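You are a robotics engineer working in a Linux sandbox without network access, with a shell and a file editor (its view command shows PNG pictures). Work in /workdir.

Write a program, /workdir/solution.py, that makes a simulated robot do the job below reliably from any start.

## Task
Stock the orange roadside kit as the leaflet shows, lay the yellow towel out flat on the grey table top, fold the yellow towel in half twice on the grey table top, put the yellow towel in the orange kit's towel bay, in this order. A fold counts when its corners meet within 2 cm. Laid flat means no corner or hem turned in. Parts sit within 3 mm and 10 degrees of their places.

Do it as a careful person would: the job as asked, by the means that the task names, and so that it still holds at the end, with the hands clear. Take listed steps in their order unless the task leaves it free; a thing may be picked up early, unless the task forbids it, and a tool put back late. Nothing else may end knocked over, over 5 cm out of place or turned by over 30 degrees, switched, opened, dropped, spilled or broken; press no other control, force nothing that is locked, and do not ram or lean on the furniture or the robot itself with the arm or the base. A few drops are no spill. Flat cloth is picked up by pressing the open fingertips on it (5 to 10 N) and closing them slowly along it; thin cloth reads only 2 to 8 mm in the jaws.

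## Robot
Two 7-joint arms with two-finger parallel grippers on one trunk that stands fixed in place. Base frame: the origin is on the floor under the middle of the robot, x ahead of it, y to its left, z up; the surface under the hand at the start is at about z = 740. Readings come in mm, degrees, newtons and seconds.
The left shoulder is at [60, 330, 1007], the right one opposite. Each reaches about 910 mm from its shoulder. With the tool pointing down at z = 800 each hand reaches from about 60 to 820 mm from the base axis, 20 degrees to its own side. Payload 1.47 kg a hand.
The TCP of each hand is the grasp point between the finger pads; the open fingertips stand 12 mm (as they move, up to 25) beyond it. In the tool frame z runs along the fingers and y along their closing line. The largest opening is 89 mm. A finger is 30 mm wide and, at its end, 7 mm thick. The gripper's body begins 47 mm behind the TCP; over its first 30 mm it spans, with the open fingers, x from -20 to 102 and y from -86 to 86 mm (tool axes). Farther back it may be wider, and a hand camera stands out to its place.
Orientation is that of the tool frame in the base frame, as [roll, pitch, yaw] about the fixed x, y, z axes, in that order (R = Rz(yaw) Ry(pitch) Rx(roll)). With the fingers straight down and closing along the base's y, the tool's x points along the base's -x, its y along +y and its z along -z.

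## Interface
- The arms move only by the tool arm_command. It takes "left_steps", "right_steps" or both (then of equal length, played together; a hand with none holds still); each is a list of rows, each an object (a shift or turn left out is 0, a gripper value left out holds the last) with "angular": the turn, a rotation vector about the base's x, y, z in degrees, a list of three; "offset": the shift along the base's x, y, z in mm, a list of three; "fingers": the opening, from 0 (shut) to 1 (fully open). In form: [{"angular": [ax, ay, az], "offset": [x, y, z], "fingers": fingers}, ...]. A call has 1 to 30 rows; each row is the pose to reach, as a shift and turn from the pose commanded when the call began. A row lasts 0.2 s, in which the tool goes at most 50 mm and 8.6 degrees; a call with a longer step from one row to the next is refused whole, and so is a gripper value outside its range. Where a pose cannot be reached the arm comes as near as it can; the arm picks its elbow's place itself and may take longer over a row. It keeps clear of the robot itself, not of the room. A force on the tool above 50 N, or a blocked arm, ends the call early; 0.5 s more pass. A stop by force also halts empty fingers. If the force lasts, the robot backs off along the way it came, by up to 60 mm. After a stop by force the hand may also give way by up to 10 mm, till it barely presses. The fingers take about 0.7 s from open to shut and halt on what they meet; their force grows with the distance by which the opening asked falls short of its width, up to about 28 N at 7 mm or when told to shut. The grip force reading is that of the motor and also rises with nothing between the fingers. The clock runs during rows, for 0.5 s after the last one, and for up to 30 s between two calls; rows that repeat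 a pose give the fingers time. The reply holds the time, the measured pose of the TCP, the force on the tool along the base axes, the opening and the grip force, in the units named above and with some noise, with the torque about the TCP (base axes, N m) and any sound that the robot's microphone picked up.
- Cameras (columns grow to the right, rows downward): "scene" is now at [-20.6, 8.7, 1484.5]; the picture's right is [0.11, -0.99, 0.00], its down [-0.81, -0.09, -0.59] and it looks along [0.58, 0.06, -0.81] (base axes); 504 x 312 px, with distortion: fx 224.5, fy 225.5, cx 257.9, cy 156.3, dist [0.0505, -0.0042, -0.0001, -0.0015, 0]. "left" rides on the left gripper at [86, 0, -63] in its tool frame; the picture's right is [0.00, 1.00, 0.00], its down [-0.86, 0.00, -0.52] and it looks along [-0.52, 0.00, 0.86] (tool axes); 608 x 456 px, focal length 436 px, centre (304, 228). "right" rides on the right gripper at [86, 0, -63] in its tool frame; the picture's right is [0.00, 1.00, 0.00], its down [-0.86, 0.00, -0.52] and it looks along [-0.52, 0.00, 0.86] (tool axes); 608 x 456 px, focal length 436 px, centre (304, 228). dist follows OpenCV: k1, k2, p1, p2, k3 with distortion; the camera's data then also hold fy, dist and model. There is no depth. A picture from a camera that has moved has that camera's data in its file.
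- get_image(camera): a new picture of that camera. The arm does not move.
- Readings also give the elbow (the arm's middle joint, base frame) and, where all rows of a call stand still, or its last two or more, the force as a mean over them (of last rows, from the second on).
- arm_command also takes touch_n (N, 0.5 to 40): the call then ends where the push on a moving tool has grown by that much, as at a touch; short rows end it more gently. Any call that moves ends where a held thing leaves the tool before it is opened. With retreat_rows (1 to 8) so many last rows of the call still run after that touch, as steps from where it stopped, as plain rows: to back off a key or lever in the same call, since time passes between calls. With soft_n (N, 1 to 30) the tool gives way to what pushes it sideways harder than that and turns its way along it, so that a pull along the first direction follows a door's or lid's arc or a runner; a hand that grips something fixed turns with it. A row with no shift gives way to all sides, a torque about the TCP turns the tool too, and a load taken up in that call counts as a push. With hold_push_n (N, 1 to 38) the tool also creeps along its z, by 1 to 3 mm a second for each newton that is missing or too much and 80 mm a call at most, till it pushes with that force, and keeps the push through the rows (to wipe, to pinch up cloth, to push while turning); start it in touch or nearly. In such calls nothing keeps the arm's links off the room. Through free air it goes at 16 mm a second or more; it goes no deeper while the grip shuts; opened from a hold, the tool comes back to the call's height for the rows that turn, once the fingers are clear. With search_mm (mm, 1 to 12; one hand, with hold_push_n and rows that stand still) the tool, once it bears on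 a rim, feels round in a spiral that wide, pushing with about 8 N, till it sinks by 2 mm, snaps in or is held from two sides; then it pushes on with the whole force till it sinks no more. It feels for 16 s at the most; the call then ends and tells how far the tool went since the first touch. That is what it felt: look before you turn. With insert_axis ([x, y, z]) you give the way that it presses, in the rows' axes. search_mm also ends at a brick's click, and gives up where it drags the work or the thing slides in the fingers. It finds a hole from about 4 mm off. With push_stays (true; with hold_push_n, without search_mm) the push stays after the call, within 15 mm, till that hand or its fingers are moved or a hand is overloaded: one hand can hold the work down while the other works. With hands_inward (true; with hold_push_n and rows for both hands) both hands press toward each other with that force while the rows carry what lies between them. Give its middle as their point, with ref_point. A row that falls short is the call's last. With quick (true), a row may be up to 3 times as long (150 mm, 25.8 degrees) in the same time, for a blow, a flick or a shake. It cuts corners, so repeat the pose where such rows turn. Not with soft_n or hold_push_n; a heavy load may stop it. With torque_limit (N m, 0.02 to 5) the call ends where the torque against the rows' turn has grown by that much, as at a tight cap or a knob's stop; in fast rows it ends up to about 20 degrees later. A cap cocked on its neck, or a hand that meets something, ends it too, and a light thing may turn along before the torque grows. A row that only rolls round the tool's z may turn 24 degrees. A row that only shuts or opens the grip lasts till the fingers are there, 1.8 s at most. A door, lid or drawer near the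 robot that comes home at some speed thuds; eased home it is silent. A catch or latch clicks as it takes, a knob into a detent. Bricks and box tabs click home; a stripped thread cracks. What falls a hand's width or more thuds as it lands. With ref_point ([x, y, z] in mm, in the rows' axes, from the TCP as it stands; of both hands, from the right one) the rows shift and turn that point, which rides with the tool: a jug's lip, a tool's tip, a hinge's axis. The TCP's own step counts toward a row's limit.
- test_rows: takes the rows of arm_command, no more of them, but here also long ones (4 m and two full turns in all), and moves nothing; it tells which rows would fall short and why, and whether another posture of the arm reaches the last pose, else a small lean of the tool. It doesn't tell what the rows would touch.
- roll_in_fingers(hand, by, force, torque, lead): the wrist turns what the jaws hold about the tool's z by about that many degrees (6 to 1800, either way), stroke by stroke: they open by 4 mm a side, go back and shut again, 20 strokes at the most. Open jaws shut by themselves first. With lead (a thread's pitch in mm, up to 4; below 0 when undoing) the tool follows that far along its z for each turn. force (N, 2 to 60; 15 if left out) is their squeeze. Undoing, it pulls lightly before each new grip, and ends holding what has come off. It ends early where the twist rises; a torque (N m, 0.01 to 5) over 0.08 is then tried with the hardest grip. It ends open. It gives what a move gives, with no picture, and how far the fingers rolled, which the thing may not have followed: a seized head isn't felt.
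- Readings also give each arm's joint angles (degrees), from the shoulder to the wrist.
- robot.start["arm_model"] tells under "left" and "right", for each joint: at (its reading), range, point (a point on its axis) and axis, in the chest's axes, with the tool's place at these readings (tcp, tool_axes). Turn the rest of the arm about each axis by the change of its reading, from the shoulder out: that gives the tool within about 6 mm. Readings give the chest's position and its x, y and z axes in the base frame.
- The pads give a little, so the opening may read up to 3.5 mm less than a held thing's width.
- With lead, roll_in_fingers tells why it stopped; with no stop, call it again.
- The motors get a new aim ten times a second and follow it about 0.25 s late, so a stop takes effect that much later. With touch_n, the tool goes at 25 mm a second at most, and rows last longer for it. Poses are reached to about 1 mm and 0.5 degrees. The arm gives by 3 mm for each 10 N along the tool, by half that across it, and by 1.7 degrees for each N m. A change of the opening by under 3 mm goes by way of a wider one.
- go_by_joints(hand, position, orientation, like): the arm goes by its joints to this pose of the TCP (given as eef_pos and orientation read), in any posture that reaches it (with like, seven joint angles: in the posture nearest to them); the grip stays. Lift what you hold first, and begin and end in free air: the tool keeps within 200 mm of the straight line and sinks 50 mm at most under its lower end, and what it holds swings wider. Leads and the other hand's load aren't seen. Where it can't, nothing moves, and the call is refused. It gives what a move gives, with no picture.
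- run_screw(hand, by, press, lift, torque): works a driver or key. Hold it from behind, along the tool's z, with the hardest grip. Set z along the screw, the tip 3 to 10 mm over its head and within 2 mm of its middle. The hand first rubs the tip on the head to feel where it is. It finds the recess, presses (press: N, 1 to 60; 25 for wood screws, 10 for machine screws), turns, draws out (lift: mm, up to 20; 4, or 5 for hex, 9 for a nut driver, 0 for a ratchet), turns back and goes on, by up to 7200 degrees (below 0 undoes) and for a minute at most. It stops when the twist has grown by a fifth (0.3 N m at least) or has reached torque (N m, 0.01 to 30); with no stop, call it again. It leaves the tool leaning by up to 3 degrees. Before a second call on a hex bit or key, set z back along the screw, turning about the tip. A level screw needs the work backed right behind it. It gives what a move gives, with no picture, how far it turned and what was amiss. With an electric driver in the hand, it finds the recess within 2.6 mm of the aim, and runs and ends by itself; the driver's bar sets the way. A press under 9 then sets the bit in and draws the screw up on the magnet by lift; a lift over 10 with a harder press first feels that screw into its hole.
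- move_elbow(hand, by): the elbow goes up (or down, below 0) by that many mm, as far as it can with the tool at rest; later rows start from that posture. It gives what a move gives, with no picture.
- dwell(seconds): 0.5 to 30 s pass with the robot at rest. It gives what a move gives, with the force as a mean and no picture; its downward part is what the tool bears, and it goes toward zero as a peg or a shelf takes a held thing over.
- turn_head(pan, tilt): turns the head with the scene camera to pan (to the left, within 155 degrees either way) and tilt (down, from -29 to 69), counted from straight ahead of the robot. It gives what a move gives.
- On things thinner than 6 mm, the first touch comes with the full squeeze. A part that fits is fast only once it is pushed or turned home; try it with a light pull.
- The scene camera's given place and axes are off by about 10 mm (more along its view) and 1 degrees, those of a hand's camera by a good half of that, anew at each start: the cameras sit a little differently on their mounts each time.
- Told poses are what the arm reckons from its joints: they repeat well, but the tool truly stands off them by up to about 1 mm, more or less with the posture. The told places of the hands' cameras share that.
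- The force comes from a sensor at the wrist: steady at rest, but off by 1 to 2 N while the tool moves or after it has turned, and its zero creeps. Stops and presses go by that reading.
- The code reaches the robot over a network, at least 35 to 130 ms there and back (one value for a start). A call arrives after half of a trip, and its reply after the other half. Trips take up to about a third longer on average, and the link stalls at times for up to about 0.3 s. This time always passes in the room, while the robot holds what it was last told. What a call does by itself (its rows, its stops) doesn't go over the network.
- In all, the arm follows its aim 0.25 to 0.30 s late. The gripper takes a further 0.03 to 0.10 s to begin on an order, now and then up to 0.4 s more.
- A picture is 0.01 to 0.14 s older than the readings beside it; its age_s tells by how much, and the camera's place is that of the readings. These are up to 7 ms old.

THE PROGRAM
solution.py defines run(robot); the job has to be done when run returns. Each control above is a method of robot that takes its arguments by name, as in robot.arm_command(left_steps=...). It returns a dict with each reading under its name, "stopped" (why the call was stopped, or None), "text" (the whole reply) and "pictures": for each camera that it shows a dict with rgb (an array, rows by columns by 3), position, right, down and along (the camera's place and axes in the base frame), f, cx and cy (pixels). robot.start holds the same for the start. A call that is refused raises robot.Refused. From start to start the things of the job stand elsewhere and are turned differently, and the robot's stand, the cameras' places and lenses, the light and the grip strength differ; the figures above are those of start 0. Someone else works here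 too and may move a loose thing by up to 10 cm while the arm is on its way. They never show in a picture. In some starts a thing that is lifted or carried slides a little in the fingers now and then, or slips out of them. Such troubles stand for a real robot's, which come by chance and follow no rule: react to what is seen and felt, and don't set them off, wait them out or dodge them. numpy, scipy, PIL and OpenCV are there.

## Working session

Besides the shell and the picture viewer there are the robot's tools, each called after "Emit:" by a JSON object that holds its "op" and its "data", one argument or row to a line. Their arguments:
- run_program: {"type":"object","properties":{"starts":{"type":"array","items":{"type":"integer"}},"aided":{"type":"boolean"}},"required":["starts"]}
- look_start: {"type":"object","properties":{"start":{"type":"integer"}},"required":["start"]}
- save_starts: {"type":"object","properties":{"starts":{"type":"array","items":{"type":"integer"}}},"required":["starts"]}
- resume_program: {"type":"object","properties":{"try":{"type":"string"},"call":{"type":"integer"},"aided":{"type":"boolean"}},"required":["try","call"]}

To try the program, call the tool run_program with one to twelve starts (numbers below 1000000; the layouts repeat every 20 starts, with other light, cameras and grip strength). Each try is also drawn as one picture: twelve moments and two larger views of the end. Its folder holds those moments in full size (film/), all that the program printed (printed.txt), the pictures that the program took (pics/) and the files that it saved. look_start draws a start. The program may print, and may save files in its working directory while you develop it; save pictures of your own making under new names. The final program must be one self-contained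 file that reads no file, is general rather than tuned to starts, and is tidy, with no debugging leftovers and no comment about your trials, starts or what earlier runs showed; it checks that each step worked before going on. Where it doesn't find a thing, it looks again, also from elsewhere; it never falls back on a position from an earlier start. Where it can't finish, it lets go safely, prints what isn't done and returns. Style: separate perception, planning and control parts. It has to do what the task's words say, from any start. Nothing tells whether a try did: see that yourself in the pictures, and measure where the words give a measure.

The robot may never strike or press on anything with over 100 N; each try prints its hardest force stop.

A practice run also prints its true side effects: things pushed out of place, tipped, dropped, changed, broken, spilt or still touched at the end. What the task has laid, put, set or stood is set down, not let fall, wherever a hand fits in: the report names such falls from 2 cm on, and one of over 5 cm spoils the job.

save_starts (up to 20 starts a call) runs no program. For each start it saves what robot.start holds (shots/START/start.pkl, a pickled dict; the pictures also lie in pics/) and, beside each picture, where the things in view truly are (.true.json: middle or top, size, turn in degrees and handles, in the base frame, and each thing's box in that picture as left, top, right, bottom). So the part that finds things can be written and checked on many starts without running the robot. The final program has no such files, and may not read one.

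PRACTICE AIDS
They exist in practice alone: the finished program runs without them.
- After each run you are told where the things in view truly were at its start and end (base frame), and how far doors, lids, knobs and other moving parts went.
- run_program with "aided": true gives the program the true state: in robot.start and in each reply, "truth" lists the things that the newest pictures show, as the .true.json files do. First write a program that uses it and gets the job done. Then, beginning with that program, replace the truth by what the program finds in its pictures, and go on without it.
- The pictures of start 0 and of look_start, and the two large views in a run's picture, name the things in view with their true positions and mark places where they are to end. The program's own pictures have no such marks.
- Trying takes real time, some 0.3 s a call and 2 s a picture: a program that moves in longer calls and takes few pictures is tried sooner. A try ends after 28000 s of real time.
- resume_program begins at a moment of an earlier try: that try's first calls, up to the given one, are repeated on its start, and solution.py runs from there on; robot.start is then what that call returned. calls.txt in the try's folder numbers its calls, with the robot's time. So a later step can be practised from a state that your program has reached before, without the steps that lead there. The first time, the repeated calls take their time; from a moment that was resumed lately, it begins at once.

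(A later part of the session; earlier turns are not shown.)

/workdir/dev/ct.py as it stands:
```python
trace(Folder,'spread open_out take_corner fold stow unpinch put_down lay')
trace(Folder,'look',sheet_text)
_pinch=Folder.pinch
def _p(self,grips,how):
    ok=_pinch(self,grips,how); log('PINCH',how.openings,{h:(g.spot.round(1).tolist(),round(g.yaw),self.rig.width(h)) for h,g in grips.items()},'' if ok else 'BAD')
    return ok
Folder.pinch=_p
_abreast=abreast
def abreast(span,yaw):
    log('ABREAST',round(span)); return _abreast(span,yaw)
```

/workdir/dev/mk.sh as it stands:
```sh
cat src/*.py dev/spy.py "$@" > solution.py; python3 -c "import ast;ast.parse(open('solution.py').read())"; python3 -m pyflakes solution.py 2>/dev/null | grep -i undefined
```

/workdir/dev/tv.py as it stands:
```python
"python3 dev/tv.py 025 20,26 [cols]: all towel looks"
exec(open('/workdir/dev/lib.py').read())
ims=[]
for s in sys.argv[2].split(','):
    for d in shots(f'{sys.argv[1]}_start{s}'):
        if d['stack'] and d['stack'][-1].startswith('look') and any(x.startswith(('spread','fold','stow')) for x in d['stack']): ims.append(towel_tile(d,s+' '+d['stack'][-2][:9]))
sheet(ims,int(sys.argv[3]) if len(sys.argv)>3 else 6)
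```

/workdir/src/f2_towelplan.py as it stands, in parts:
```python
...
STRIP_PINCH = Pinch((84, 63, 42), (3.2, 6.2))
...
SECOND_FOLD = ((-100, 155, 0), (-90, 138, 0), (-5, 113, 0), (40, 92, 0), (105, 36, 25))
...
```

View /tmp/m.png

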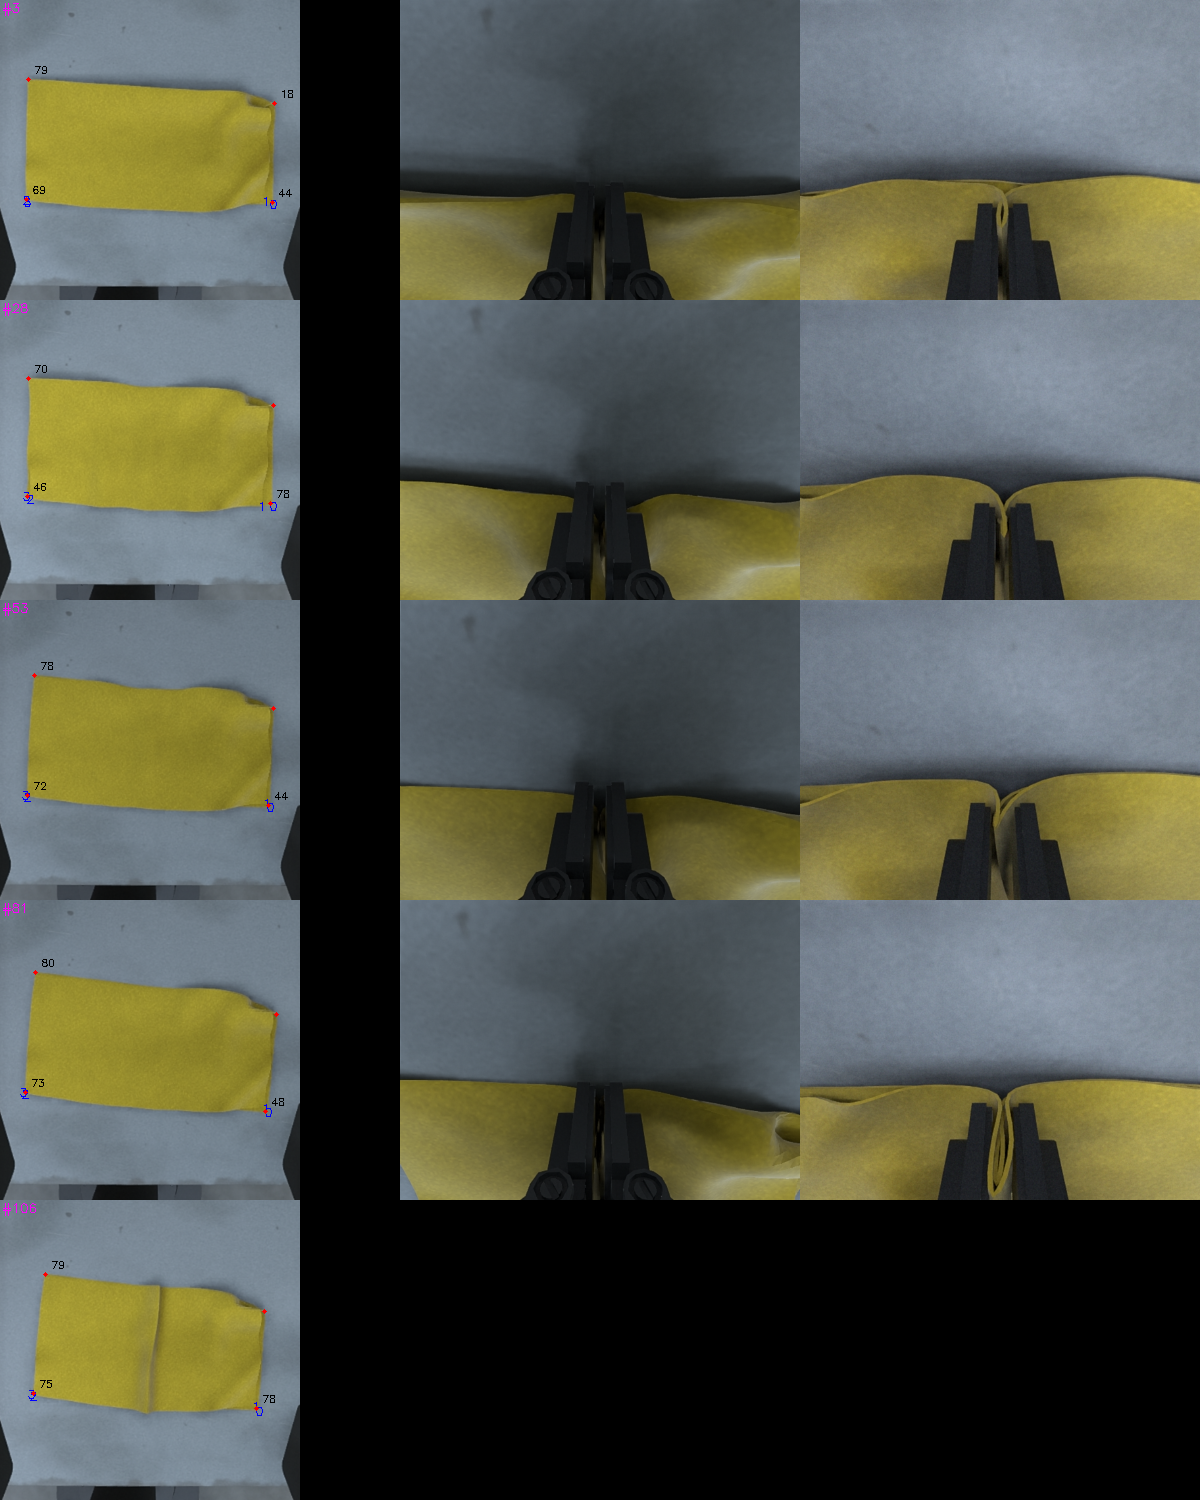

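```bash
cd /workdir && sed -i 's/^STRIP_PINCH = .*/STRIP_PINCH = Pinch((62, 46, 31, 15), (3.5, 9.0))/' src/f2_towelplan.py && cat > /tmp/e.py <<'E'
def variant(k):
    global STRIP_PINCH,SECOND_FOLD
    if k&1: STRIP_PINCH=replace(STRIP_PINCH,openings=(84,63,42))
    if k&2: SECOND_FOLD=((-150,155,0),(-135,132,0),(-60,118,10),(10,90,30),(60,55,42),(110,32,42))
E
sh dev/mk.sh dev/ct.py dev/c1.py /tmp/e.py
```

```text
(no output)
```

Emit:
{"op": "run_program", "data": {
  "starts": [0,20,40,6,26,46,10,30,15,35],
  "aided": true
}}

```text
start 0: the program ran to its end; ended at 1292 s after 720 calls; force stops 0; side effects: none; picture: runs/028_start0/film.png
truly, at the start (base frame, mm): green grease pot middle [673.0, -283.0, 767.0], turned 30.0 degrees; red tape roll middle [464.0, -199.0, 758.0], turned 11.0 degrees; spare wheel bearing middle [334.0, -290.0, 750.0], turned -174.0 degrees; yellow paste bottle middle [550.0, -302.0, 783.0], turned -95.0 degrees; gold wheel nut middle [775.0, -177.0, 755.0], turned 112.0 degrees; gold wheel nut middle [632.0, -88.0, 755.0], turned 89.0 degrees; gold wheel nut middle [570.0, -98.0, 755.0], turned -173.0 degrees; blue penlight middle [369.0, -116.0, 778.0], turned -95.0 degrees; yellow towel middle [479.0, 120.0, 756.0], its own corners [[511.0, 234.0, 741.0], [587.0, 104.0, 741.0], [525.0, 56.0, 760.0], [407.0, 116.0, 743.0]], 35% lying open; grey table top top [670.0, 95.0, 740.0], turned -90.0 degrees; orange kit's towel bay top [457.0, 405.0, 744.0], turned -90.0 degrees; spares board middle [529.0, -247.0, 744.0], turned -89.0 degrees; orange kit tray middle [522.0, 405.0, 750.0], turned -90.0 degrees; roadside kit leaflet middle [806.0, 91.0, 873.0], turned -90.0 degrees
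truly, at the end (base frame, mm): green grease pot middle [673.0, -283.0, 767.0], turned 30.0 degrees; red tape roll middle [464.0, -199.0, 758.0], turned 11.0 degrees; spare wheel bearing middle [334.0, -290.0, 750.0], turned -174.0 degrees; yellow paste bottle middle [550.0, -302.0, 783.0], turned -95.0 degrees; gold wheel nut middle [775.0, -177.0, 755.0], turned 112.0 degrees; gold wheel nut middle [638.0, -92.0, 755.0], turned 86.0 degrees; gold wheel nut middle [567.0, -102.0, 755.0], turned -166.0 degrees; blue penlight middle [370.0, -115.0, 778.0], turned -96.0 degrees; yellow towel middle [495.0, 94.0, 743.0], its own corners [[362.0, -54.0, 741.0], [377.0, 210.0, 747.0], [628.0, 255.0, 745.0], [637.0, -33.0, 741.0]], 93% lying open; grey table top top [670.0, 95.0, 740.0], turned -90.0 degrees; orange kit's towel bay top [457.0, 405.0, 744.0], turned -90.0 degrees; orange kit tray middle [522.0, 405.0, 750.0], turned -90.0 degrees; spares board middle [529.0, -247.0, 744.0], turned -89.0 degrees

start 20: the program ran to its end; ended at 371 s after 213 calls; force stops 0; side effects: none; picture: runs/028_start20/film.png
truly, at the start (base frame, mm): green grease pot middle [673.0, -283.0, 767.0], turned 30.0 degrees; red tape roll middle [464.0, -199.0, 758.0], turned 11.0 degrees; spare wheel bearing middle [334.0, -290.0, 750.0], turned -174.0 degrees; yellow paste bottle middle [550.0, -302.0, 783.0], turned -95.0 degrees; gold wheel nut middle [775.0, -177.0, 755.0], turned 112.0 degrees; gold wheel nut middle [632.0, -88.0, 755.0], turned 89.0 degrees; gold wheel nut middle [570.0, -98.0, 755.0], turned -173.0 degrees; blue penlight middle [369.0, -116.0, 778.0], turned -95.0 degrees; yellow towel middle [479.0, 120.0, 756.0], its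 own corners [[511.0, 234.0, 741.0], [587.0, 104.0, 741.0], [525.0, 56.0, 760.0], [407.0, 116.0, 743.0]], 35% lying open; grey table top top [670.0, 95.0, 740.0], turned -90.0 degrees; orange kit's towel bay top [457.0, 405.0, 744.0], turned -90.0 degrees; orange kit tray middle [522.0, 405.0, 750.0], turned -90.0 degrees; roadside kit leaflet middle [806.0, 91.0, 873.0], turned -90.0 degrees
truly, at the end (base frame, mm): green grease pot middle [673.0, -283.0, 767.0], turned 30.0 degrees; red tape roll middle [464.0, -199.0, 758.0], turned 11.0 degrees; spare wheel bearing middle [334.0, -290.0, 750.0], turned -174.0 degrees; yellow paste bottle middle [550.0, -302.0, 783.0], turned -95.0 degrees; gold wheel nut middle [775.0, -177.0, 755.0], turned 112.0 degrees; gold wheel nut middle [632.0, -88.0, 755.0], turned 89.0 degrees; gold wheel nut middle [570.0, -98.0, 755.0], turned -173.0 degrees; blue penlight middle [369.0, -116.0, 778.0], turned -95.0 degrees; yellow towel middle [522.0, 89.0, 742.0], its own corners [[671.0, 226.0, 741.0], [670.0, -55.0, 746.0], [372.0, -58.0, 741.0], [395.0, 222.0, 741.0]], 97% lying open; grey table top top [670.0, 95.0, 740.0], turned -90.0 degrees; orange kit's towel bay top [457.0, 405.0, 744.0], turned -90.0 degrees; orange kit tray middle [522.0, 405.0, 750.0], turned -90.0 degrees; spares board middle [529.0, -247.0, 744.0], turned -89.0 degrees

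start 40: the program ran to its end; ended at 360 s after 213 calls; force stops 0; side effects: none; picture: runs/028_start40/film.png
truly, at the start (base frame, mm): green grease pot middle [674.0, -282.0, 767.0], turned 30.0 degrees; red tape roll middle [464.0, -198.0, 758.0], turned 11.0 degrees; spare wheel bearing middle [334.0, -290.0, 750.0], turned -173.0 degrees; yellow paste bottle middle [550.0, -302.0, 783.0], turned -95.0 degrees; gold wheel nut middle [775.0, -176.0, 755.0], turned 112.0 degrees; gold wheel nut middle [632.0, -88.0, 755.0], turned 89.0 degrees; gold wheel nut middle [570.0, -98.0, 755.0], turned -173.0 degrees; blue penlight middle [369.0, -116.0, 778.0], turned -95.0 degrees; yellow towel middle [479.0, 120.0, 756.0], its own corners [[511.0, 234.0, 741.0], [587.0, 104.0, 741.0], [525.0, 56.0, 760.0], [407.0, 116.0, 743.0]], 35% lying open; grey table top top [670.0, 95.0, 740.0], turned -90.0 degrees; orange kit's towel bay top [457.0, 405.0, 744.0], turned -90.0 degrees; orange kit tray middle [522.0, 405.0, 750.0], turned -90.0 degrees; spares board middle [529.0, -247.0, 744.0], turned -89.0 degrees; roadside kit leaflet middle [806.0, 91.0, 873.0], turned -90.0 degrees
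truly, at the end (base frame, mm): green grease pot middle [674.0, -282.0, 767.0], turned 30.0 degrees; red tape roll middle [464.0, -198.0, 758.0], turned 11.0 degrees; spare wheel bearing middle [334.0, -290.0, 750.0], turned -173.0 degrees; yellow paste bottle middle [550.0, -302.0, 783.0], turned -95.0 degrees; gold wheel nut middle [775.0, -176.0, 755.0], turned 112.0 degrees; gold wheel nut middle [632.0, -88.0, 755.0], turned 89.0 degrees; gold wheel nut middle [570.0, -98.0, 755.0], turned -173.0 degrees; blue penlight middle [369.0, -116.0, 778.0], turned -95.0 degrees; yellow towel middle [518.0, 67.0, 747.0], its own corners [[650.0, -48.0, 743.0], [366.0, -25.0, 744.0], [591.0, 64.0, 758.0], [566.0, 209.0, 741.0]], 62% lying open; grey table top top [670.0, 95.0, 740.0], turned -90.0 degrees; orange kit's towel bay top [457.0, 405.0, 744.0], turned -90.0 degrees; orange kit tray middle [522.0, 405.0, 750.0], turned -90.0 degrees; spares board middle [529.0, -247.0, 744.0], turned -89.0 degrees

start 6: the program ran to its end; ended at 367 s after 214 calls; force stops 0; side effects: none; picture: runs/028_start6/film.png
truly, at the start (base frame, mm): green grease pot middle [456.0, -196.0, 767.0], turned 120.0 degrees; red tape roll middle [792.0, -237.0, 749.0], turned 77.0 degrees; spare wheel bearing middle [727.0, -320.0, 750.0], turned -34.0 degrees; yellow paste bottle middle [445.0, -412.0, 774.0], turned 178.0 degrees; gold wheel nut middle [516.0, -391.0, 755.0], turned 69.0 degrees; gold wheel nut middle [371.0, -321.0, 764.0], turned -61.0 degrees; gold wheel nut middle [675.0, -130.0, 755.0], turned 51.0 degrees; blue penlight middle [690.0, -398.0, 778.0], turned 30.0 degrees; yellow towel middle [468.0, 3.0, 755.0], its own corners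 [[546.0, 80.0, 741.0], [539.0, -78.0, 741.0], [451.0, -109.0, 741.0], [393.0, 37.0, 742.0]], 37% lying open; grey table top top [670.0, 45.0, 740.0], turned -90.0 degrees; orange kit's towel bay top [457.0, 355.0, 744.0], turned -90.0 degrees; orange kit tray middle [522.0, 355.0, 750.0], turned -90.0 degrees; roadside kit leaflet middle [841.0, 95.0, 873.0], turned -89.0 degrees
truly, at the end (base frame, mm): green grease pot middle [456.0, -196.0, 767.0], turned 120.0 degrees; red tape roll middle [792.0, -237.0, 749.0], turned 77.0 degrees; spare wheel bearing middle [727.0, -320.0, 750.0], turned -34.0 degrees; yellow paste bottle middle [445.0, -412.0, 774.0], turned 178.0 degrees; gold wheel nut middle [516.0, -391.0, 755.0], turned 69.0 degrees; gold wheel nut middle [371.0, -321.0, 764.0], turned -61.0 degrees; gold wheel nut middle [675.0, -130.0, 755.0], turned 51.0 degrees; blue penlight middle [690.0, -398.0, 778.0], turned 30.0 degrees; yellow towel middle [508.0, 32.0, 752.0], its own corners [[427.0, -8.0, 741.0], [424.0, 6.0, 745.0], [427.0, 36.0, 741.0], [431.0, 21.0, 741.0]], 20% lying open; grey table top top [670.0, 45.0, 740.0], turned -90.0 degrees; orange kit's towel bay top [457.0, 355.0, 744.0], turned -90.0 degrees; orange kit tray middle [522.0, 355.0, 750.0], turned -90.0 degrees; spares board middle [510.0, -255.0, 744.0], turned -90.0 degrees

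start 26: the program ran to its end; ended at 404 s after 236 calls; force stops 0; side effects: none; picture: runs/028_start26/film.png
truly, at the start (base frame, mm): green grease pot middle [456.0, -196.0, 767.0], turned 120.0 degrees; red tape roll middle [792.0, -237.0, 749.0], turned 77.0 degrees; spare wheel bearing middle [727.0, -320.0, 750.0], turned -34.0 degrees; yellow paste bottle middle [445.0, -412.0, 774.0], turned 178.0 degrees; gold wheel nut middle [516.0, -391.0, 755.0], turned 69.0 degrees; gold wheel nut middle [371.0, -321.0, 764.0], turned -61.0 degrees; gold wheel nut middle [675.0, -130.0, 755.0], turned 51.0 degrees; blue penlight middle [690.0, -398.0, 778.0], turned 30.0 degrees; yellow towel middle [468.0, 3.0, 755.0], its own corners [[546.0, 80.0, 741.0], [539.0, -78.0, 741.0], [451.0, -109.0, 741.0], [393.0, 37.0, 742.0]], 37% lying open; grey table top top [670.0, 45.0, 740.0], turned -90.0 degrees; orange kit's towel bay top [457.0, 355.0, 744.0], turned -90.0 degrees; spares board middle [510.0, -255.0, 744.0], turned -90.0 degrees; orange kit tray middle [522.0, 355.0, 750.0], turned -90.0 degrees
truly, at the end (base frame, mm): green grease pot middle [456.0, -196.0, 767.0], turned 120.0 degrees; red tape roll middle [792.0, -237.0, 749.0], turned 77.0 degrees; spare wheel bearing middle [727.0, -320.0, 750.0], turned -34.0 degrees; yellow paste bottle middle [445.0, -412.0, 774.0], turned 178.0 degrees; gold wheel nut middle [516.0, -391.0, 755.0], turned 69.0 degrees; gold wheel nut middle [371.0, -321.0, 764.0], turned -61.0 degrees; gold wheel nut middle [675.0, -130.0, 755.0], turned 51.0 degrees; blue penlight middle [690.0, -398.0, 778.0], turned 30.0 degrees; yellow towel middle [509.0, 71.0, 753.0], its own corners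 [[572.0, 198.0, 741.0], [545.0, 62.0, 772.0], [345.0, 77.0, 746.0], [550.0, 65.0, 766.0]], 26% lying open; grey table top top [670.0, 45.0, 740.0], turned -90.0 degrees; orange kit's towel bay top [457.0, 355.0, 744.0], turned -90.0 degrees; orange kit tray middle [522.0, 355.0, 750.0], turned -90.0 degrees; spares board middle [510.0, -255.0, 744.0], turned -90.0 degrees

start 46: the program ran to its end; ended at 319 s after 182 calls; force stops 0; side effects: none; picture: runs/028_start46/film.png
truly, at the start (base frame, mm): green grease pot middle [456.0, -196.0, 767.0], turned 120.0 degrees; red tape roll middle [792.0, -237.0, 749.0], turned 77.0 degrees; spare wheel bearing middle [727.0, -320.0, 750.0], turned -34.0 degrees; yellow paste bottle middle [445.0, -412.0, 774.0], turned 178.0 degrees; gold wheel nut middle [516.0, -391.0, 755.0], turned 69.0 degrees; gold wheel nut middle [371.0, -321.0, 764.0], turned -61.0 degrees; gold wheel nut middle [675.0, -130.0, 755.0], turned 51.0 degrees; blue penlight middle [690.0, -398.0, 778.0], turned 30.0 degrees; yellow towel middle [468.0, 3.0, 755.0], its own corners [[546.0, 80.0, 741.0], [539.0, -78.0, 741.0], [451.0, -109.0, 741.0], [393.0, 37.0, 742.0]], 37% lying open; grey table top top [670.0, 45.0, 740.0], turned -90.0 degrees; orange kit's towel bay top [457.0, 355.0, 744.0], turned -90.0 degrees; spares board middle [510.0, -255.0, 744.0], turned -90.0 degrees; orange kit tray middle [522.0, 355.0, 750.0], turned -90.0 degrees
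truly, at the end (base frame, mm): green grease pot middle [456.0, -196.0, 767.0], turned 120.0 degrees; red tape roll middle [792.0, -237.0, 749.0], turned 77.0 degrees; spare wheel bearing middle [727.0, -320.0, 750.0], turned -34.0 degrees; yellow paste bottle middle [445.0, -412.0, 774.0], turned 178.0 degrees; gold wheel nut middle [516.0, -391.0, 755.0], turned 69.0 degrees; gold wheel nut middle [371.0, -321.0, 764.0], turned -61.0 degrees; gold wheel nut middle [675.0, -130.0, 755.0], turned 51.0 degrees; blue penlight middle [690.0, -398.0, 778.0], turned 30.0 degrees; yellow towel middle [510.0, 70.0, 745.0], its own corners [[646.0, -69.0, 742.0], [383.0, -27.0, 741.0], [402.0, 224.0, 741.0], [591.0, 137.0, 762.0]], 77% lying open; grey table top top [670.0, 45.0, 740.0], turned -90.0 degrees; orange kit's towel bay top [457.0, 355.0, 744.0], turned -90.0 degrees; orange kit tray middle [522.0, 355.0, 750.0], turned -90.0 degrees; spares board middle [510.0, -255.0, 744.0], turned -90.0 degrees

start 10: the program ran to its end; ended at 899 s after 552 calls; force stops 0; side effects: none; picture: runs/028_start10/film.png
truly, at the start (base frame, mm): green grease pot middle [312.0, -256.0, 764.0], turned -8.0 degrees; red tape roll middle [522.0, -519.0, 749.0], turned 96.0 degrees; spare wheel bearing middle [620.0, -326.0, 756.0], turned -131.0 degrees; yellow paste bottle middle [604.0, -496.0, 774.0], turned 63.0 degrees; gold wheel nut middle [419.0, -475.0, 755.0], turned -121.0 degrees; gold wheel nut middle [431.0, -364.0, 764.0], turned -80.0 degrees; gold wheel nut middle [641.0, -217.0, 755.0], turned -47.0 degrees; blue penlight middle [371.0, -519.0, 778.0], turned 18.0 degrees; yellow towel middle [486.0, -63.0, 754.0], its own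 corners [[509.0, 43.0, 741.0], [605.0, -84.0, 741.0], [531.0, -170.0, 741.0], [427.0, -82.0, 741.0]], 38% lying open; grey table top top [620.0, -55.0, 740.0], turned -90.0 degrees; orange kit's towel bay top [407.0, 255.0, 744.0], turned -90.0 degrees; spares board middle [460.0, -355.0, 744.0], turned -90.0 degrees; orange kit tray middle [472.0, 255.0, 750.0], turned -90.0 degrees; roadside kit leaflet middle [781.0, -172.0, 873.0], turned -89.0 degrees
truly, at the end (base frame, mm): green grease pot middle [312.0, -256.0, 764.0], turned -8.0 degrees; red tape roll middle [522.0, -519.0, 749.0], turned 96.0 degrees; spare wheel bearing middle [620.0, -326.0, 756.0], turned -131.0 degrees; yellow paste bottle middle [604.0, -496.0, 774.0], turned 63.0 degrees; gold wheel nut middle [419.0, -475.0, 755.0], turned -121.0 degrees; gold wheel nut middle [431.0, -364.0, 764.0], turned -80.0 degrees; gold wheel nut middle [641.0, -217.0, 755.0], turned -47.0 degrees; blue penlight middle [371.0, -519.0, 778.0], turned 18.0 degrees; yellow towel middle [355.0, -105.0, 754.0], its own corners [[390.0, -172.0, 741.0], [456.0, -163.0, 741.0], [327.0, 58.0, 744.0], [363.0, -181.0, 767.0]], 30% lying open; grey table top top [620.0, -55.0, 740.0], turned -90.0 degrees; orange kit's towel bay top [407.0, 255.0, 744.0], turned -90.0 degrees; spares board middle [460.0, -355.0, 744.0], turned -90.0 degrees; orange kit tray middle [472.0, 255.0, 750.0], turned -90.0 degrees

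start 30: the program ran to its end; ended at 275 s after 158 calls; force stops 0; side effects: none; picture: runs/028_start30/film.png
truly, at the start (base frame, mm): green grease pot middle [312.0, -256.0, 764.0], turned -8.0 degrees; red tape roll middle [522.0, -519.0, 749.0], turned 96.0 degrees; spare wheel bearing middle [620.0, -326.0, 756.0], turned -131.0 degrees; yellow paste bottle middle [604.0, -496.0, 774.0], turned 63.0 degrees; gold wheel nut middle [419.0, -475.0, 755.0], turned -121.0 degrees; gold wheel nut middle [431.0, -364.0, 764.0], turned -80.0 degrees; gold wheel nut middle [641.0, -217.0, 755.0], turned -47.0 degrees; blue penlight middle [371.0, -519.0, 778.0], turned 18.0 degrees; yellow towel middle [486.0, -63.0, 754.0], its own corners [[509.0, 43.0, 741.0], [605.0, -84.0, 741.0], [531.0, -170.0, 741.0], [427.0, -82.0, 741.0]], 38% lying open; grey table top top [620.0, -55.0, 740.0], turned -90.0 degrees; orange kit's towel bay top [407.0, 255.0, 744.0], turned -90.0 degrees; orange kit tray middle [472.0, 255.0, 750.0], turned -90.0 degrees; spares board middle [460.0, -355.0, 744.0], turned -90.0 degrees
truly, at the end (base frame, mm): green grease pot middle [312.0, -256.0, 764.0], turned -8.0 degrees; red tape roll middle [522.0, -519.0, 749.0], turned 96.0 degrees; spare wheel bearing middle [620.0, -326.0, 756.0], turned -131.0 degrees; yellow paste bottle middle [604.0, -496.0, 774.0], turned 63.0 degrees; gold wheel nut middle [419.0, -475.0, 755.0], turned -121.0 degrees; gold wheel nut middle [431.0, -364.0, 764.0], turned -80.0 degrees; gold wheel nut middle [641.0, -217.0, 755.0], turned -47.0 degrees; blue penlight middle [371.0, -519.0, 778.0], turned 18.0 degrees; yellow towel middle [499.0, -28.0, 759.0], its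 own corners [[431.0, 8.0, 766.0], [528.0, -22.0, 741.0], [552.0, -110.0, 741.0], [434.0, 29.0, 771.0]], 21% lying open; grey table top top [620.0, -55.0, 740.0], turned -90.0 degrees; orange kit's towel bay top [407.0, 255.0, 744.0], turned -90.0 degrees; spares board middle [460.0, -355.0, 744.0], turned -90.0 degrees; orange kit tray middle [472.0, 255.0, 750.0], turned -90.0 degrees

start 15: the program ran to its end; ended at 307 s after 166 calls; force stops 0; side effects: none; picture: runs/028_start15/film.png
truly, at the start (base frame, mm): green grease pot middle [728.0, -286.0, 758.0], turned 99.0 degrees; red tape roll middle [436.0, -338.0, 758.0], turned 113.0 degrees; spare wheel bearing middle [600.0, -206.0, 750.0], turned -63.0 degrees; yellow paste bottle middle [257.0, -499.0, 774.0], turned -3.0 degrees; gold wheel nut middle [327.0, -320.0, 764.0], turned 64.0 degrees; gold wheel nut middle [317.0, -477.0, 755.0], turned 76.0 degrees; gold wheel nut middle [218.0, -292.0, 750.0], turned 104.0 degrees; blue penlight middle [432.0, -247.0, 787.0], turned -47.0 degrees; yellow towel middle [436.0, -56.0, 754.0], its own corners [[478.0, 52.0, 741.0], [542.0, -93.0, 741.0], [471.0, -147.0, 741.0], [361.0, -81.0, 741.0]], 37% lying open; grey table top top [570.0, -55.0, 740.0], turned -90.0 degrees; orange kit's towel bay top [357.0, 255.0, 744.0], turned -90.0 degrees; spares board middle [397.0, -319.0, 744.0], turned -97.0 degrees; orange kit tray middle [422.0, 255.0, 750.0], turned -90.0 degrees; roadside kit leaflet middle [762.0, -8.0, 873.0], turned -93.0 degrees
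truly, at the end (base frame, mm): green grease pot middle [728.0, -286.0, 758.0], turned 99.0 degrees; red tape roll middle [436.0, -338.0, 758.0], turned 113.0 degrees; spare wheel bearing middle [600.0, -206.0, 750.0], turned -63.0 degrees; yellow paste bottle middle [257.0, -499.0, 774.0], turned -3.0 degrees; gold wheel nut middle [327.0, -320.0, 764.0], turned 64.0 degrees; gold wheel nut middle [317.0, -477.0, 755.0], turned 76.0 degrees; gold wheel nut middle [218.0, -292.0, 750.0], turned 104.0 degrees; blue penlight middle [432.0, -247.0, 787.0], turned -47.0 degrees; yellow towel middle [428.0, -38.0, 755.0], its own corners [[452.0, -87.0, 741.0], [386.0, 50.0, 768.0], [360.0, -19.0, 760.0], [415.0, -151.0, 766.0]], 26% lying open; grey table top top [570.0, -55.0, 740.0], turned -90.0 degrees; orange kit's towel bay top [357.0, 255.0, 744.0], turned -90.0 degrees; spares board middle [397.0, -319.0, 744.0], turned -97.0 degrees; orange kit tray middle [422.0, 255.0, 750.0], turned -90.0 degrees

start 35: the program ran to its end; ended at 285 s after 151 calls; force stops 0; side effects: none; picture: runs/028_start35/film.png
truly, at the start (base frame, mm): green grease pot middle [728.0, -286.0, 758.0], turned 99.0 degrees; red tape roll middle [436.0, -338.0, 758.0], turned 113.0 degrees; spare wheel bearing middle [600.0, -206.0, 750.0], turned -63.0 degrees; gold wheel nut middle [327.0, -320.0, 764.0], turned 64.0 degrees; gold wheel nut middle [218.0, -292.0, 750.0], turned 104.0 degrees; blue penlight middle [432.0, -247.0, 787.0], turned -47.0 degrees; yellow towel middle [436.0, -56.0, 754.0], its own corners [[478.0, 51.0, 741.0], [542.0, -93.0, 741.0], [471.0, -147.0, 741.0], [361.0, -81.0, 741.0]], 37% lying open; grey table top top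 [570.0, -55.0, 740.0], turned -90.0 degrees; orange kit's towel bay top [357.0, 255.0, 744.0], turned -90.0 degrees; spares board middle [396.0, -319.0, 744.0], turned -97.0 degrees; orange kit tray middle [422.0, 255.0, 750.0], turned -90.0 degrees; roadside kit leaflet middle [762.0, -8.0, 873.0], turned -93.0 degrees
truly, at the end (base frame, mm): green grease pot middle [728.0, -286.0, 758.0], turned 99.0 degrees; red tape roll middle [436.0, -338.0, 758.0], turned 113.0 degrees; spare wheel bearing middle [600.0, -206.0, 750.0], turned -63.0 degrees; yellow paste bottle middle [256.0, -499.0, 774.0], turned -3.0 degrees; gold wheel nut middle [327.0, -320.0, 764.0], turned 64.0 degrees; gold wheel nut middle [317.0, -477.0, 755.0], turned 76.0 degrees; gold wheel nut middle [218.0, -292.0, 750.0], turned 104.0 degrees; blue penlight middle [432.0, -247.0, 787.0], turned -47.0 degrees; yellow towel middle [395.0, -79.0, 754.0], its own corners [[495.0, -165.0, 743.0], [434.0, -106.0, 741.0], [418.0, -112.0, 758.0], [382.0, -132.0, 741.0]], 20% lying open; grey table top top [570.0, -55.0, 740.0], turned -90.0 degrees; orange kit's towel bay top [357.0, 255.0, 744.0], turned -90.0 degrees; spares board middle [396.0, -320.0, 744.0], turned -97.0 degrees; orange kit tray middle [422.0, 255.0, 750.0], turned -90.0 degrees
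```

```bash
cd /workdir && python3 dev/cl.py 028
```

```text
0: V2 p52(r3.1) p52(l2.8) S177 p52(r2.5) S180 p52(r2.5) S269 p52(r3.9) S253 p52(r2.8) p52(l2.5) S280 STOP#151(stopped in row 2 (left) p52(l0.0)! [a corner of the towel could not be pinch] p52(l2.5) p52(r2.0) S316 p52(r6.4) S261 p52(r6.7) S257 p52(r5.9) S258 p52(l1.7) p52(r4.5) S196 p52(r3.6) S304 p52(r3.9) S306 p52(r3.9) S220 p52(l3.1) p52(r4.5) S184 p52(r2.8) S172 p52(r2.8) S326 p52(r4.5) S169 p52(r3.9) p52(l3.9) S253 p52(r2.8) S160 p52(l3.1) S202 p52(r2.8) S234 p52(l4.5) p52(r3.9) S218 p52(r2.8) S196 p52(l3.1) S284 p52(l2.0) S200 p52(r2.5) p52(l2.5) S315 p52(l5.9) S263 p52(l3.6) S196 [the towel does not lie flat] 1291.7s/4988
6: V1 p52(r3.2) p52(l2.8) S203 p52(l2.4) S184 p52(l2.4) S176 p52(l2.8) S302 p52(l2.8,r2.0) S245 p52(l3.2,r2.4) S259 FLAT@169 1.0 p50(l2.8,r2.4) F1 [-4,1][-4,5] p84(l4.0,r4.4) REACH#207 REACH#fold:2 REACH#a [a move ended early: right hand out of re] 367.1s/1152
10: V0 p52(r2.2) STOP#43(stopped in row 2 (left) p52(l0.7)! [a corner of the towel could not be pinch] p52(r1.9) p52(l5.2) S158 p52(l2.2) S269 p52(r4.8) S217 p52(r3.3) S166 p52(l3.7) p52(r3.0) S255 p52(l4.8) S256 p52(l4.1) S249 p52(l6.3) S237 p52(r3.7) p52(l2.2) p52(r3.3) S200 p52(r3.0) S229 p52(l2.2) S226 p52(l3.3) S176 p52(r3.7) p52(l3.3) S214 p52(r3.3) S193 p52(l2.2) S190 p52(l2.2) S182 p52(l8.5) p52(r3.3) S174 p52(l1.9) S191 p52(r3.3) S178 p52(r5.9) S188 [the towel does not lie flat] 898.9s/3655
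15: V1 p52(r3.2) p52(l2.4) S177 p52(l2.0) S186 p52(l2.4) S297 p52(l2.8) S194 p52(r2.4) p52(l2.8) [the towel slipped out of a hand] p52(l2.0) [no corner of the towel is within reach] 306.6s/957
20: V3 p52(r2.8) p52(l3.2) S192 p52(l10.0) S182 p52(l2.8,r3.2) S258 p52(l2.8,r3.2) S256 p52(l3.2,r3.2) S262 p52(l2.8,r3.2) S260 p52(l2.4,r3.2) S258 [the towel does not lie flat] 371.1s/1103
26: V2 p52(r3.1) p52(l3.5) S238 p52(l2.4) S175 REACH#72 REACH#74 REACH#take_corner REACH#open_out REACH#spread REACH#a [a move ended early: left hand out of rea] p52(r2.1) p52(l2.1) STOP#115(stopped in row 4 (left) [a move ended early: stopped in row 4 (le] p52(l2.8) p52(r3.1) S259 p52(l2.8) S245 p52(l14.3) S279 p52(l3.5) S166 p52(l3.8) [no corner of the towel is within reach] 403.7s/1382
30: V3 p52(r2.9) p52(l2.3) S235 p52(l5.2) S184 p52(l3.2) S246 p52(l2.3) STOP#104(stopped in row 12 (lef) [a move ended early: stopped in row 12 (l] p52(r6.5) [no corner of the towel is within reach] p52(l3.2) [no corner of the towel is within reach] 275.3s/1013
35: V0 p52(r2.7) STOP#44(stopped in row 2 (left) p52(l0.0)! [a corner of the towel could not be pinch] p52(r2.7) p52(l3.1) S247 p52(l1.6) S325 STOP#115(stopped in row 1 (left) p52(r3.1) [the towel slipped out of a hand] p52(r2.7) [no corner of the towel is within reach] 285.2s/917
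40: V1 p52(r2.4) p52(l2.4) S172 STOP#59(stopped in row 2 (left) p52(l0.9)! [a corner of the towel could not be pinch] p52(r2.0) p52(l2.4) S316 p52(l11.2) S278 p52(l2.0) S293 p52(l2.4) S266 p52(r2.9) p52(l2.4) S204 STOP#206(stopped in row 2 (righ) p52(r0.0)! [a corner of the towel could not be pinch] 360.0s/1277
46: V3 p52(r3.1) p52(l4.3) S217 STOP#65(stopped in row 2 (left) p52(l0.0)! [a corner of the towel could not be pinch] p52(r1.9) p52(l4.1) S211 p52(l2.4) S202 p52(l2.9) S259 p52(l2.4) S210 STOP#180(stopped in row 2 (left) p52(l0.5)! [a corner of the towel could not be pinch] 319.1s/1032
```

```bash
cd /workdir; python3 dev/tv.py 028 6,20,15,26 6
```

```text
(no output)
```

View /tmp/m.png

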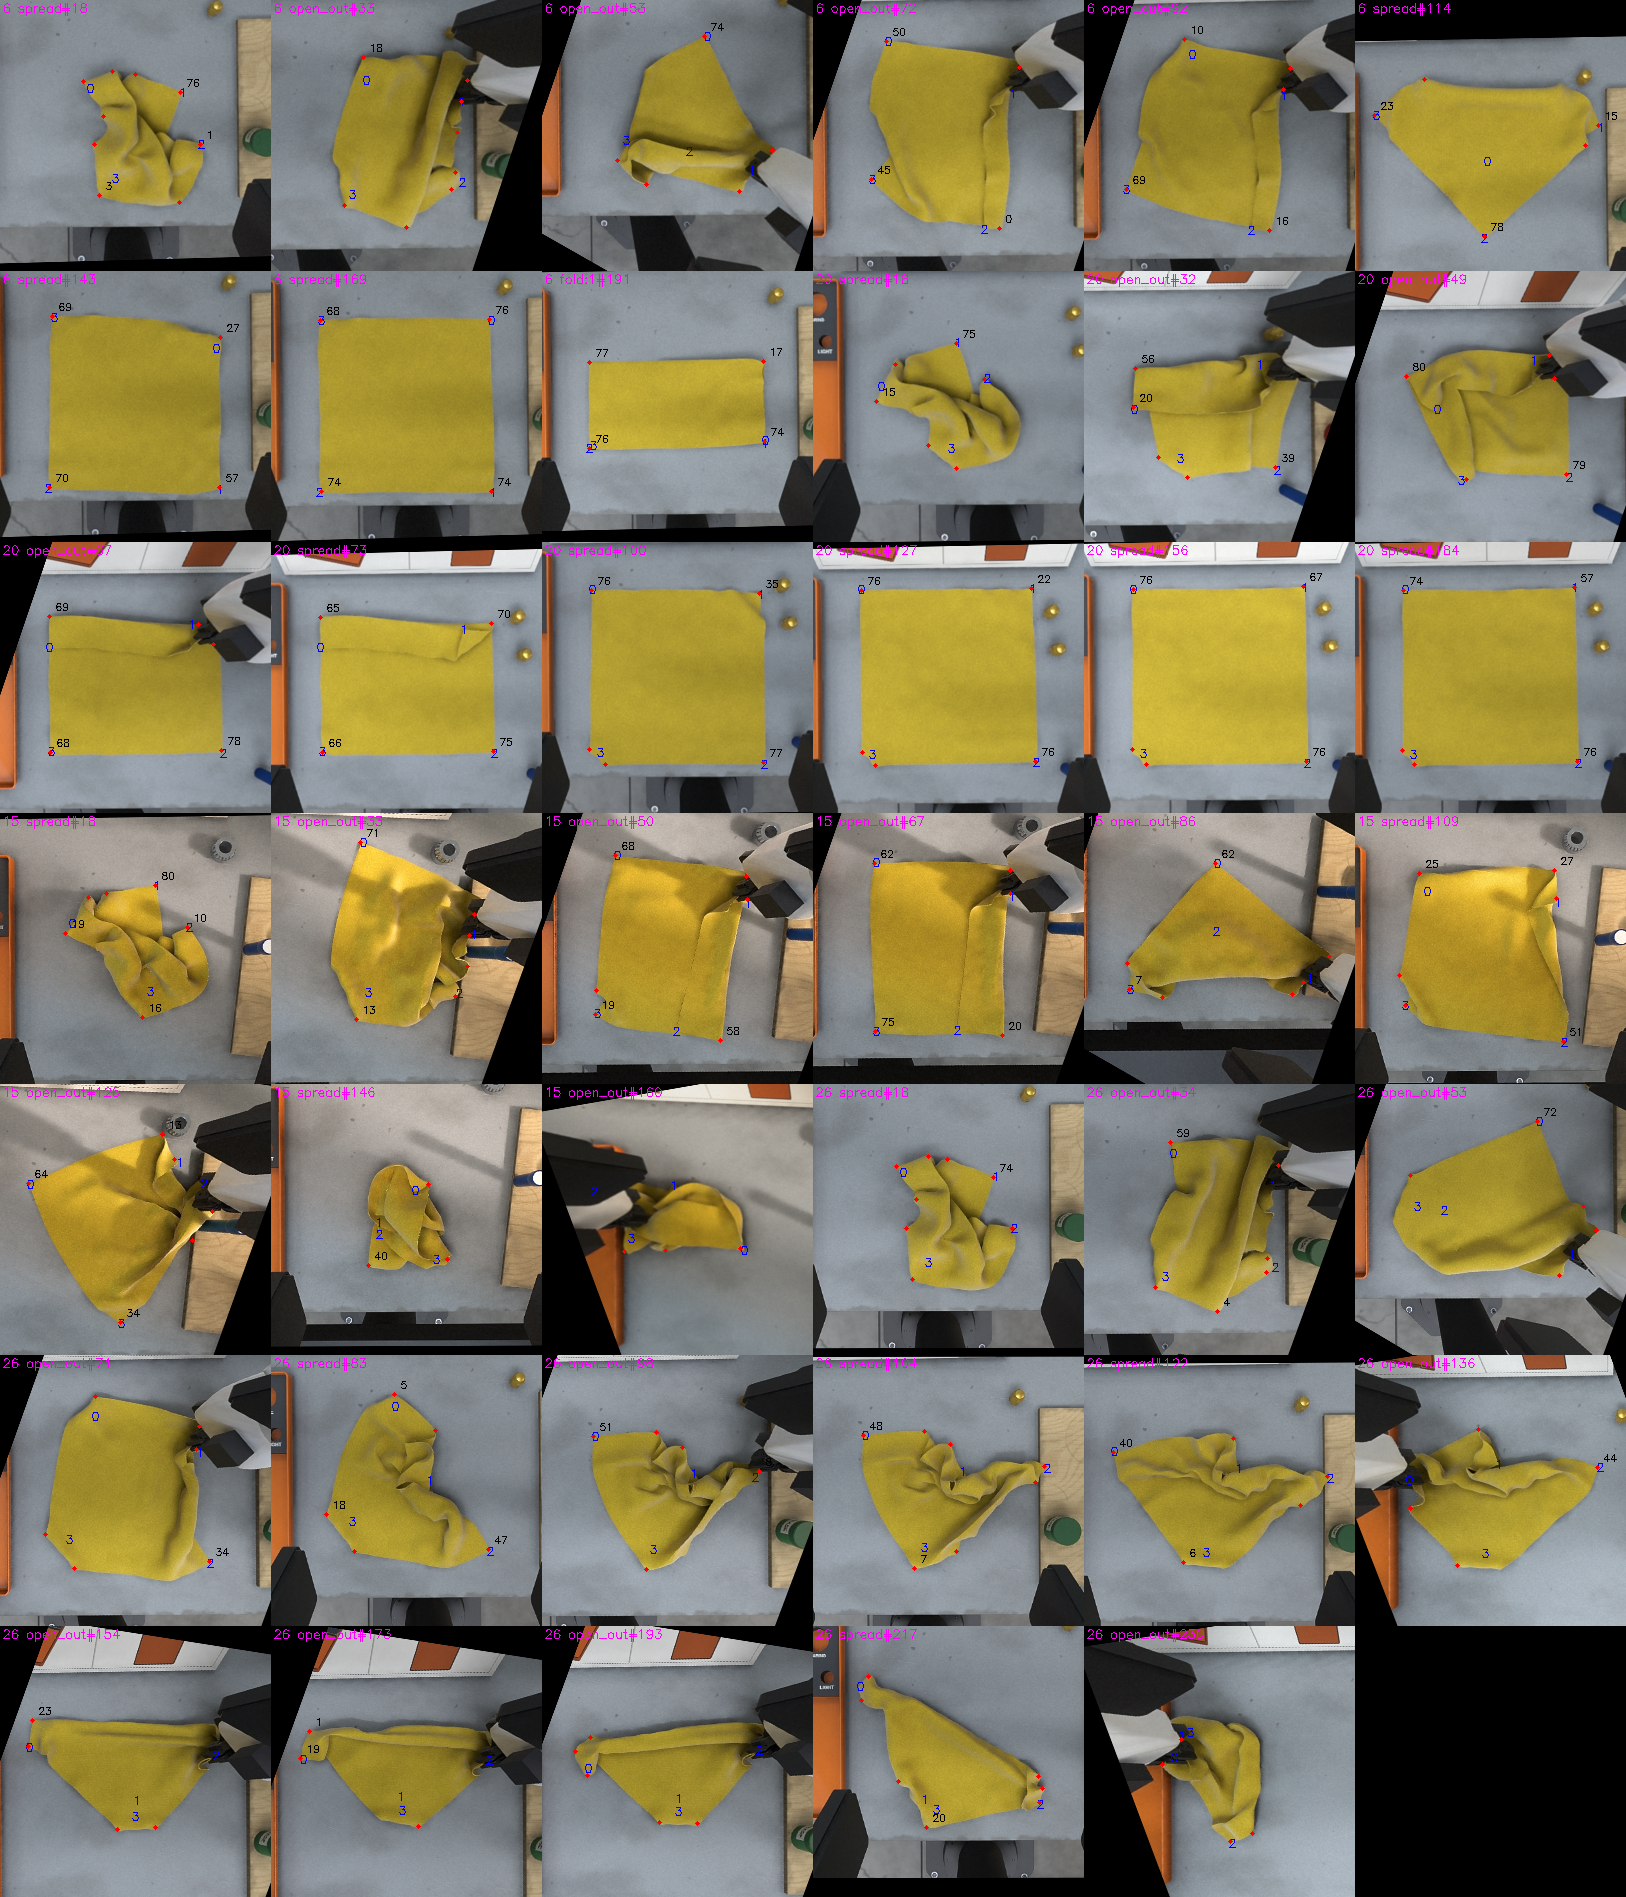

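```bash
cd /workdir && python3 dev/tv.py 028 30,35,40,46 6; grep -h -B3 -A2 "STOP stopped in row 2" runs/028_start35/log.txt | cut -c1-330 | head -20;  grep -B3 -A2 "out of reach" runs/028_start6/log.txt | cut -c1-420 | head; grep -c . runs/028_start0/log.txt
```

```text
  # 41 arm 68.9 177 l p[593.0,-119.0,766.6] F[-1.3,-0.2,11.9] w26.9 M[0.03,0.0,0.02] o[179.8,0.6,107.0] j[35,60,9,58,-8,61,150] hold_=10.7  
  # 42 arm 70.2 182 l p[593.0,-118.8,766.7] F[-0.9,-1.0,10.6] w13.7 M[0.06,-0.09,0.02] o[179.6,0.6,107.0] j[35,60,9,58,-9,61,151] hold_=10.7  
  # 43 arm 71.8 188 l p[593.4,-117.4,766.0] F[-1.0,0.2,10.8] w0.0 M[0.1,-0.04,0.0] o[-179.9,0.6,107.1] j[34,60,9,58,-8,61,150]  
  # 44 arm 73.2 193 l p[591.2,-116.4,776.4] F[-0.6,0.0,0.0] w0.0 M[0.0,-0.09,0.0] o[-179.5,0.1,107.1] j[35,59,9,58,-8,63,150] STOP stopped in row 2 (left hand): the held thing left the tool; the commanded pose is now the measured one 
PINCH (52, 39, 26, 13) {'left': ([590.7, -116.0], -253, 0.0)} BAD
<<< take_corner TROUBLE a corner of the towel could not be pinched
PINCH (84, 63, 42) {'left': ([566.8, 36.3], 1, 4.0), 'right': ([441.8, 33.2], 181, 4.4)} 
  # 205 arm 348.9 1093 l p[566.7,37.0,894.9] F[-1.0,0.0,-0.8] w3.6 M[-0.02,-0.05,-0.01] o[-179.7,-0.1,1.1] j[-16,43,62,92,-40,70,55] r p[442.9,32.6,895.1] F[-0.6,-0.8,-1.6] w4.4 M[0.1,-0.15,-0.11] o[-178.5,0.0,-178.8] j[163,-39,-106,106,-42,68,-109]  
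  # 206 arm 350.9 1104 l p[544.2,-64.9,895.0] F[-2.1,0.0,-0.4] w4.0 M[0.0,-0.06,-0.01] o[-179.7,-0.3,0.1] j[0,49,59,79,-42,74,62] r p[418.9,-64.8,895.2] F[0.5,-0.6,-1.3] w4.4 M[0.07,-0.14,-0.11] o[-179.9,0.0,-179.8] j[132,-34,-87,126,-39,61,-114]  
  # 207 arm 353.7 1119 l p[543.7,100.2,810.2] F[-1.3,-0.5,-0.4] w3.6 M[0.04,-0.02,-0.01] o[170.2,-0.4,-0.1] j[-35,44,64,114,-43,47,50] r p[418.7,91.9,817.7] F[-0.3,-0.7,-1.6] w4.4 M[0.11,-0.15,-0.08] o[-173.9,-0.1,-179.7] j[175,-75,-93,96,-75,91,-89]  {'right hand out of reach, approached as far as the arm can': 'row 11 (row 11: joint 1 at its end (1 is at the shoulder); short by 13.0 mm and 4.0 degrees)'}
< fold:2 TROUBLE a move ended early: right hand out of reach, approached as far as the arm can
PRINT a move ended early: right hand out of reach, approached as far as the arm can
> put_down
  # 208 arm 356.3 1135 l p[594.8,39.6,784.8] F[-1.5,-0.4,-0.5] w3.6 M[0.02,0.01,-0.01] o[179.8,0.2,0.0] j[-11,54,53,89,-48,61,55] r p[470.1,31.0,786.2] F[-0.4,-0.4,1.0] w4.4 M[0.14,-0.15,-0.1] o[-179.8,-0.1,-179.9] j[160,-79,-94,104,-80,83,-96]  
1055
```

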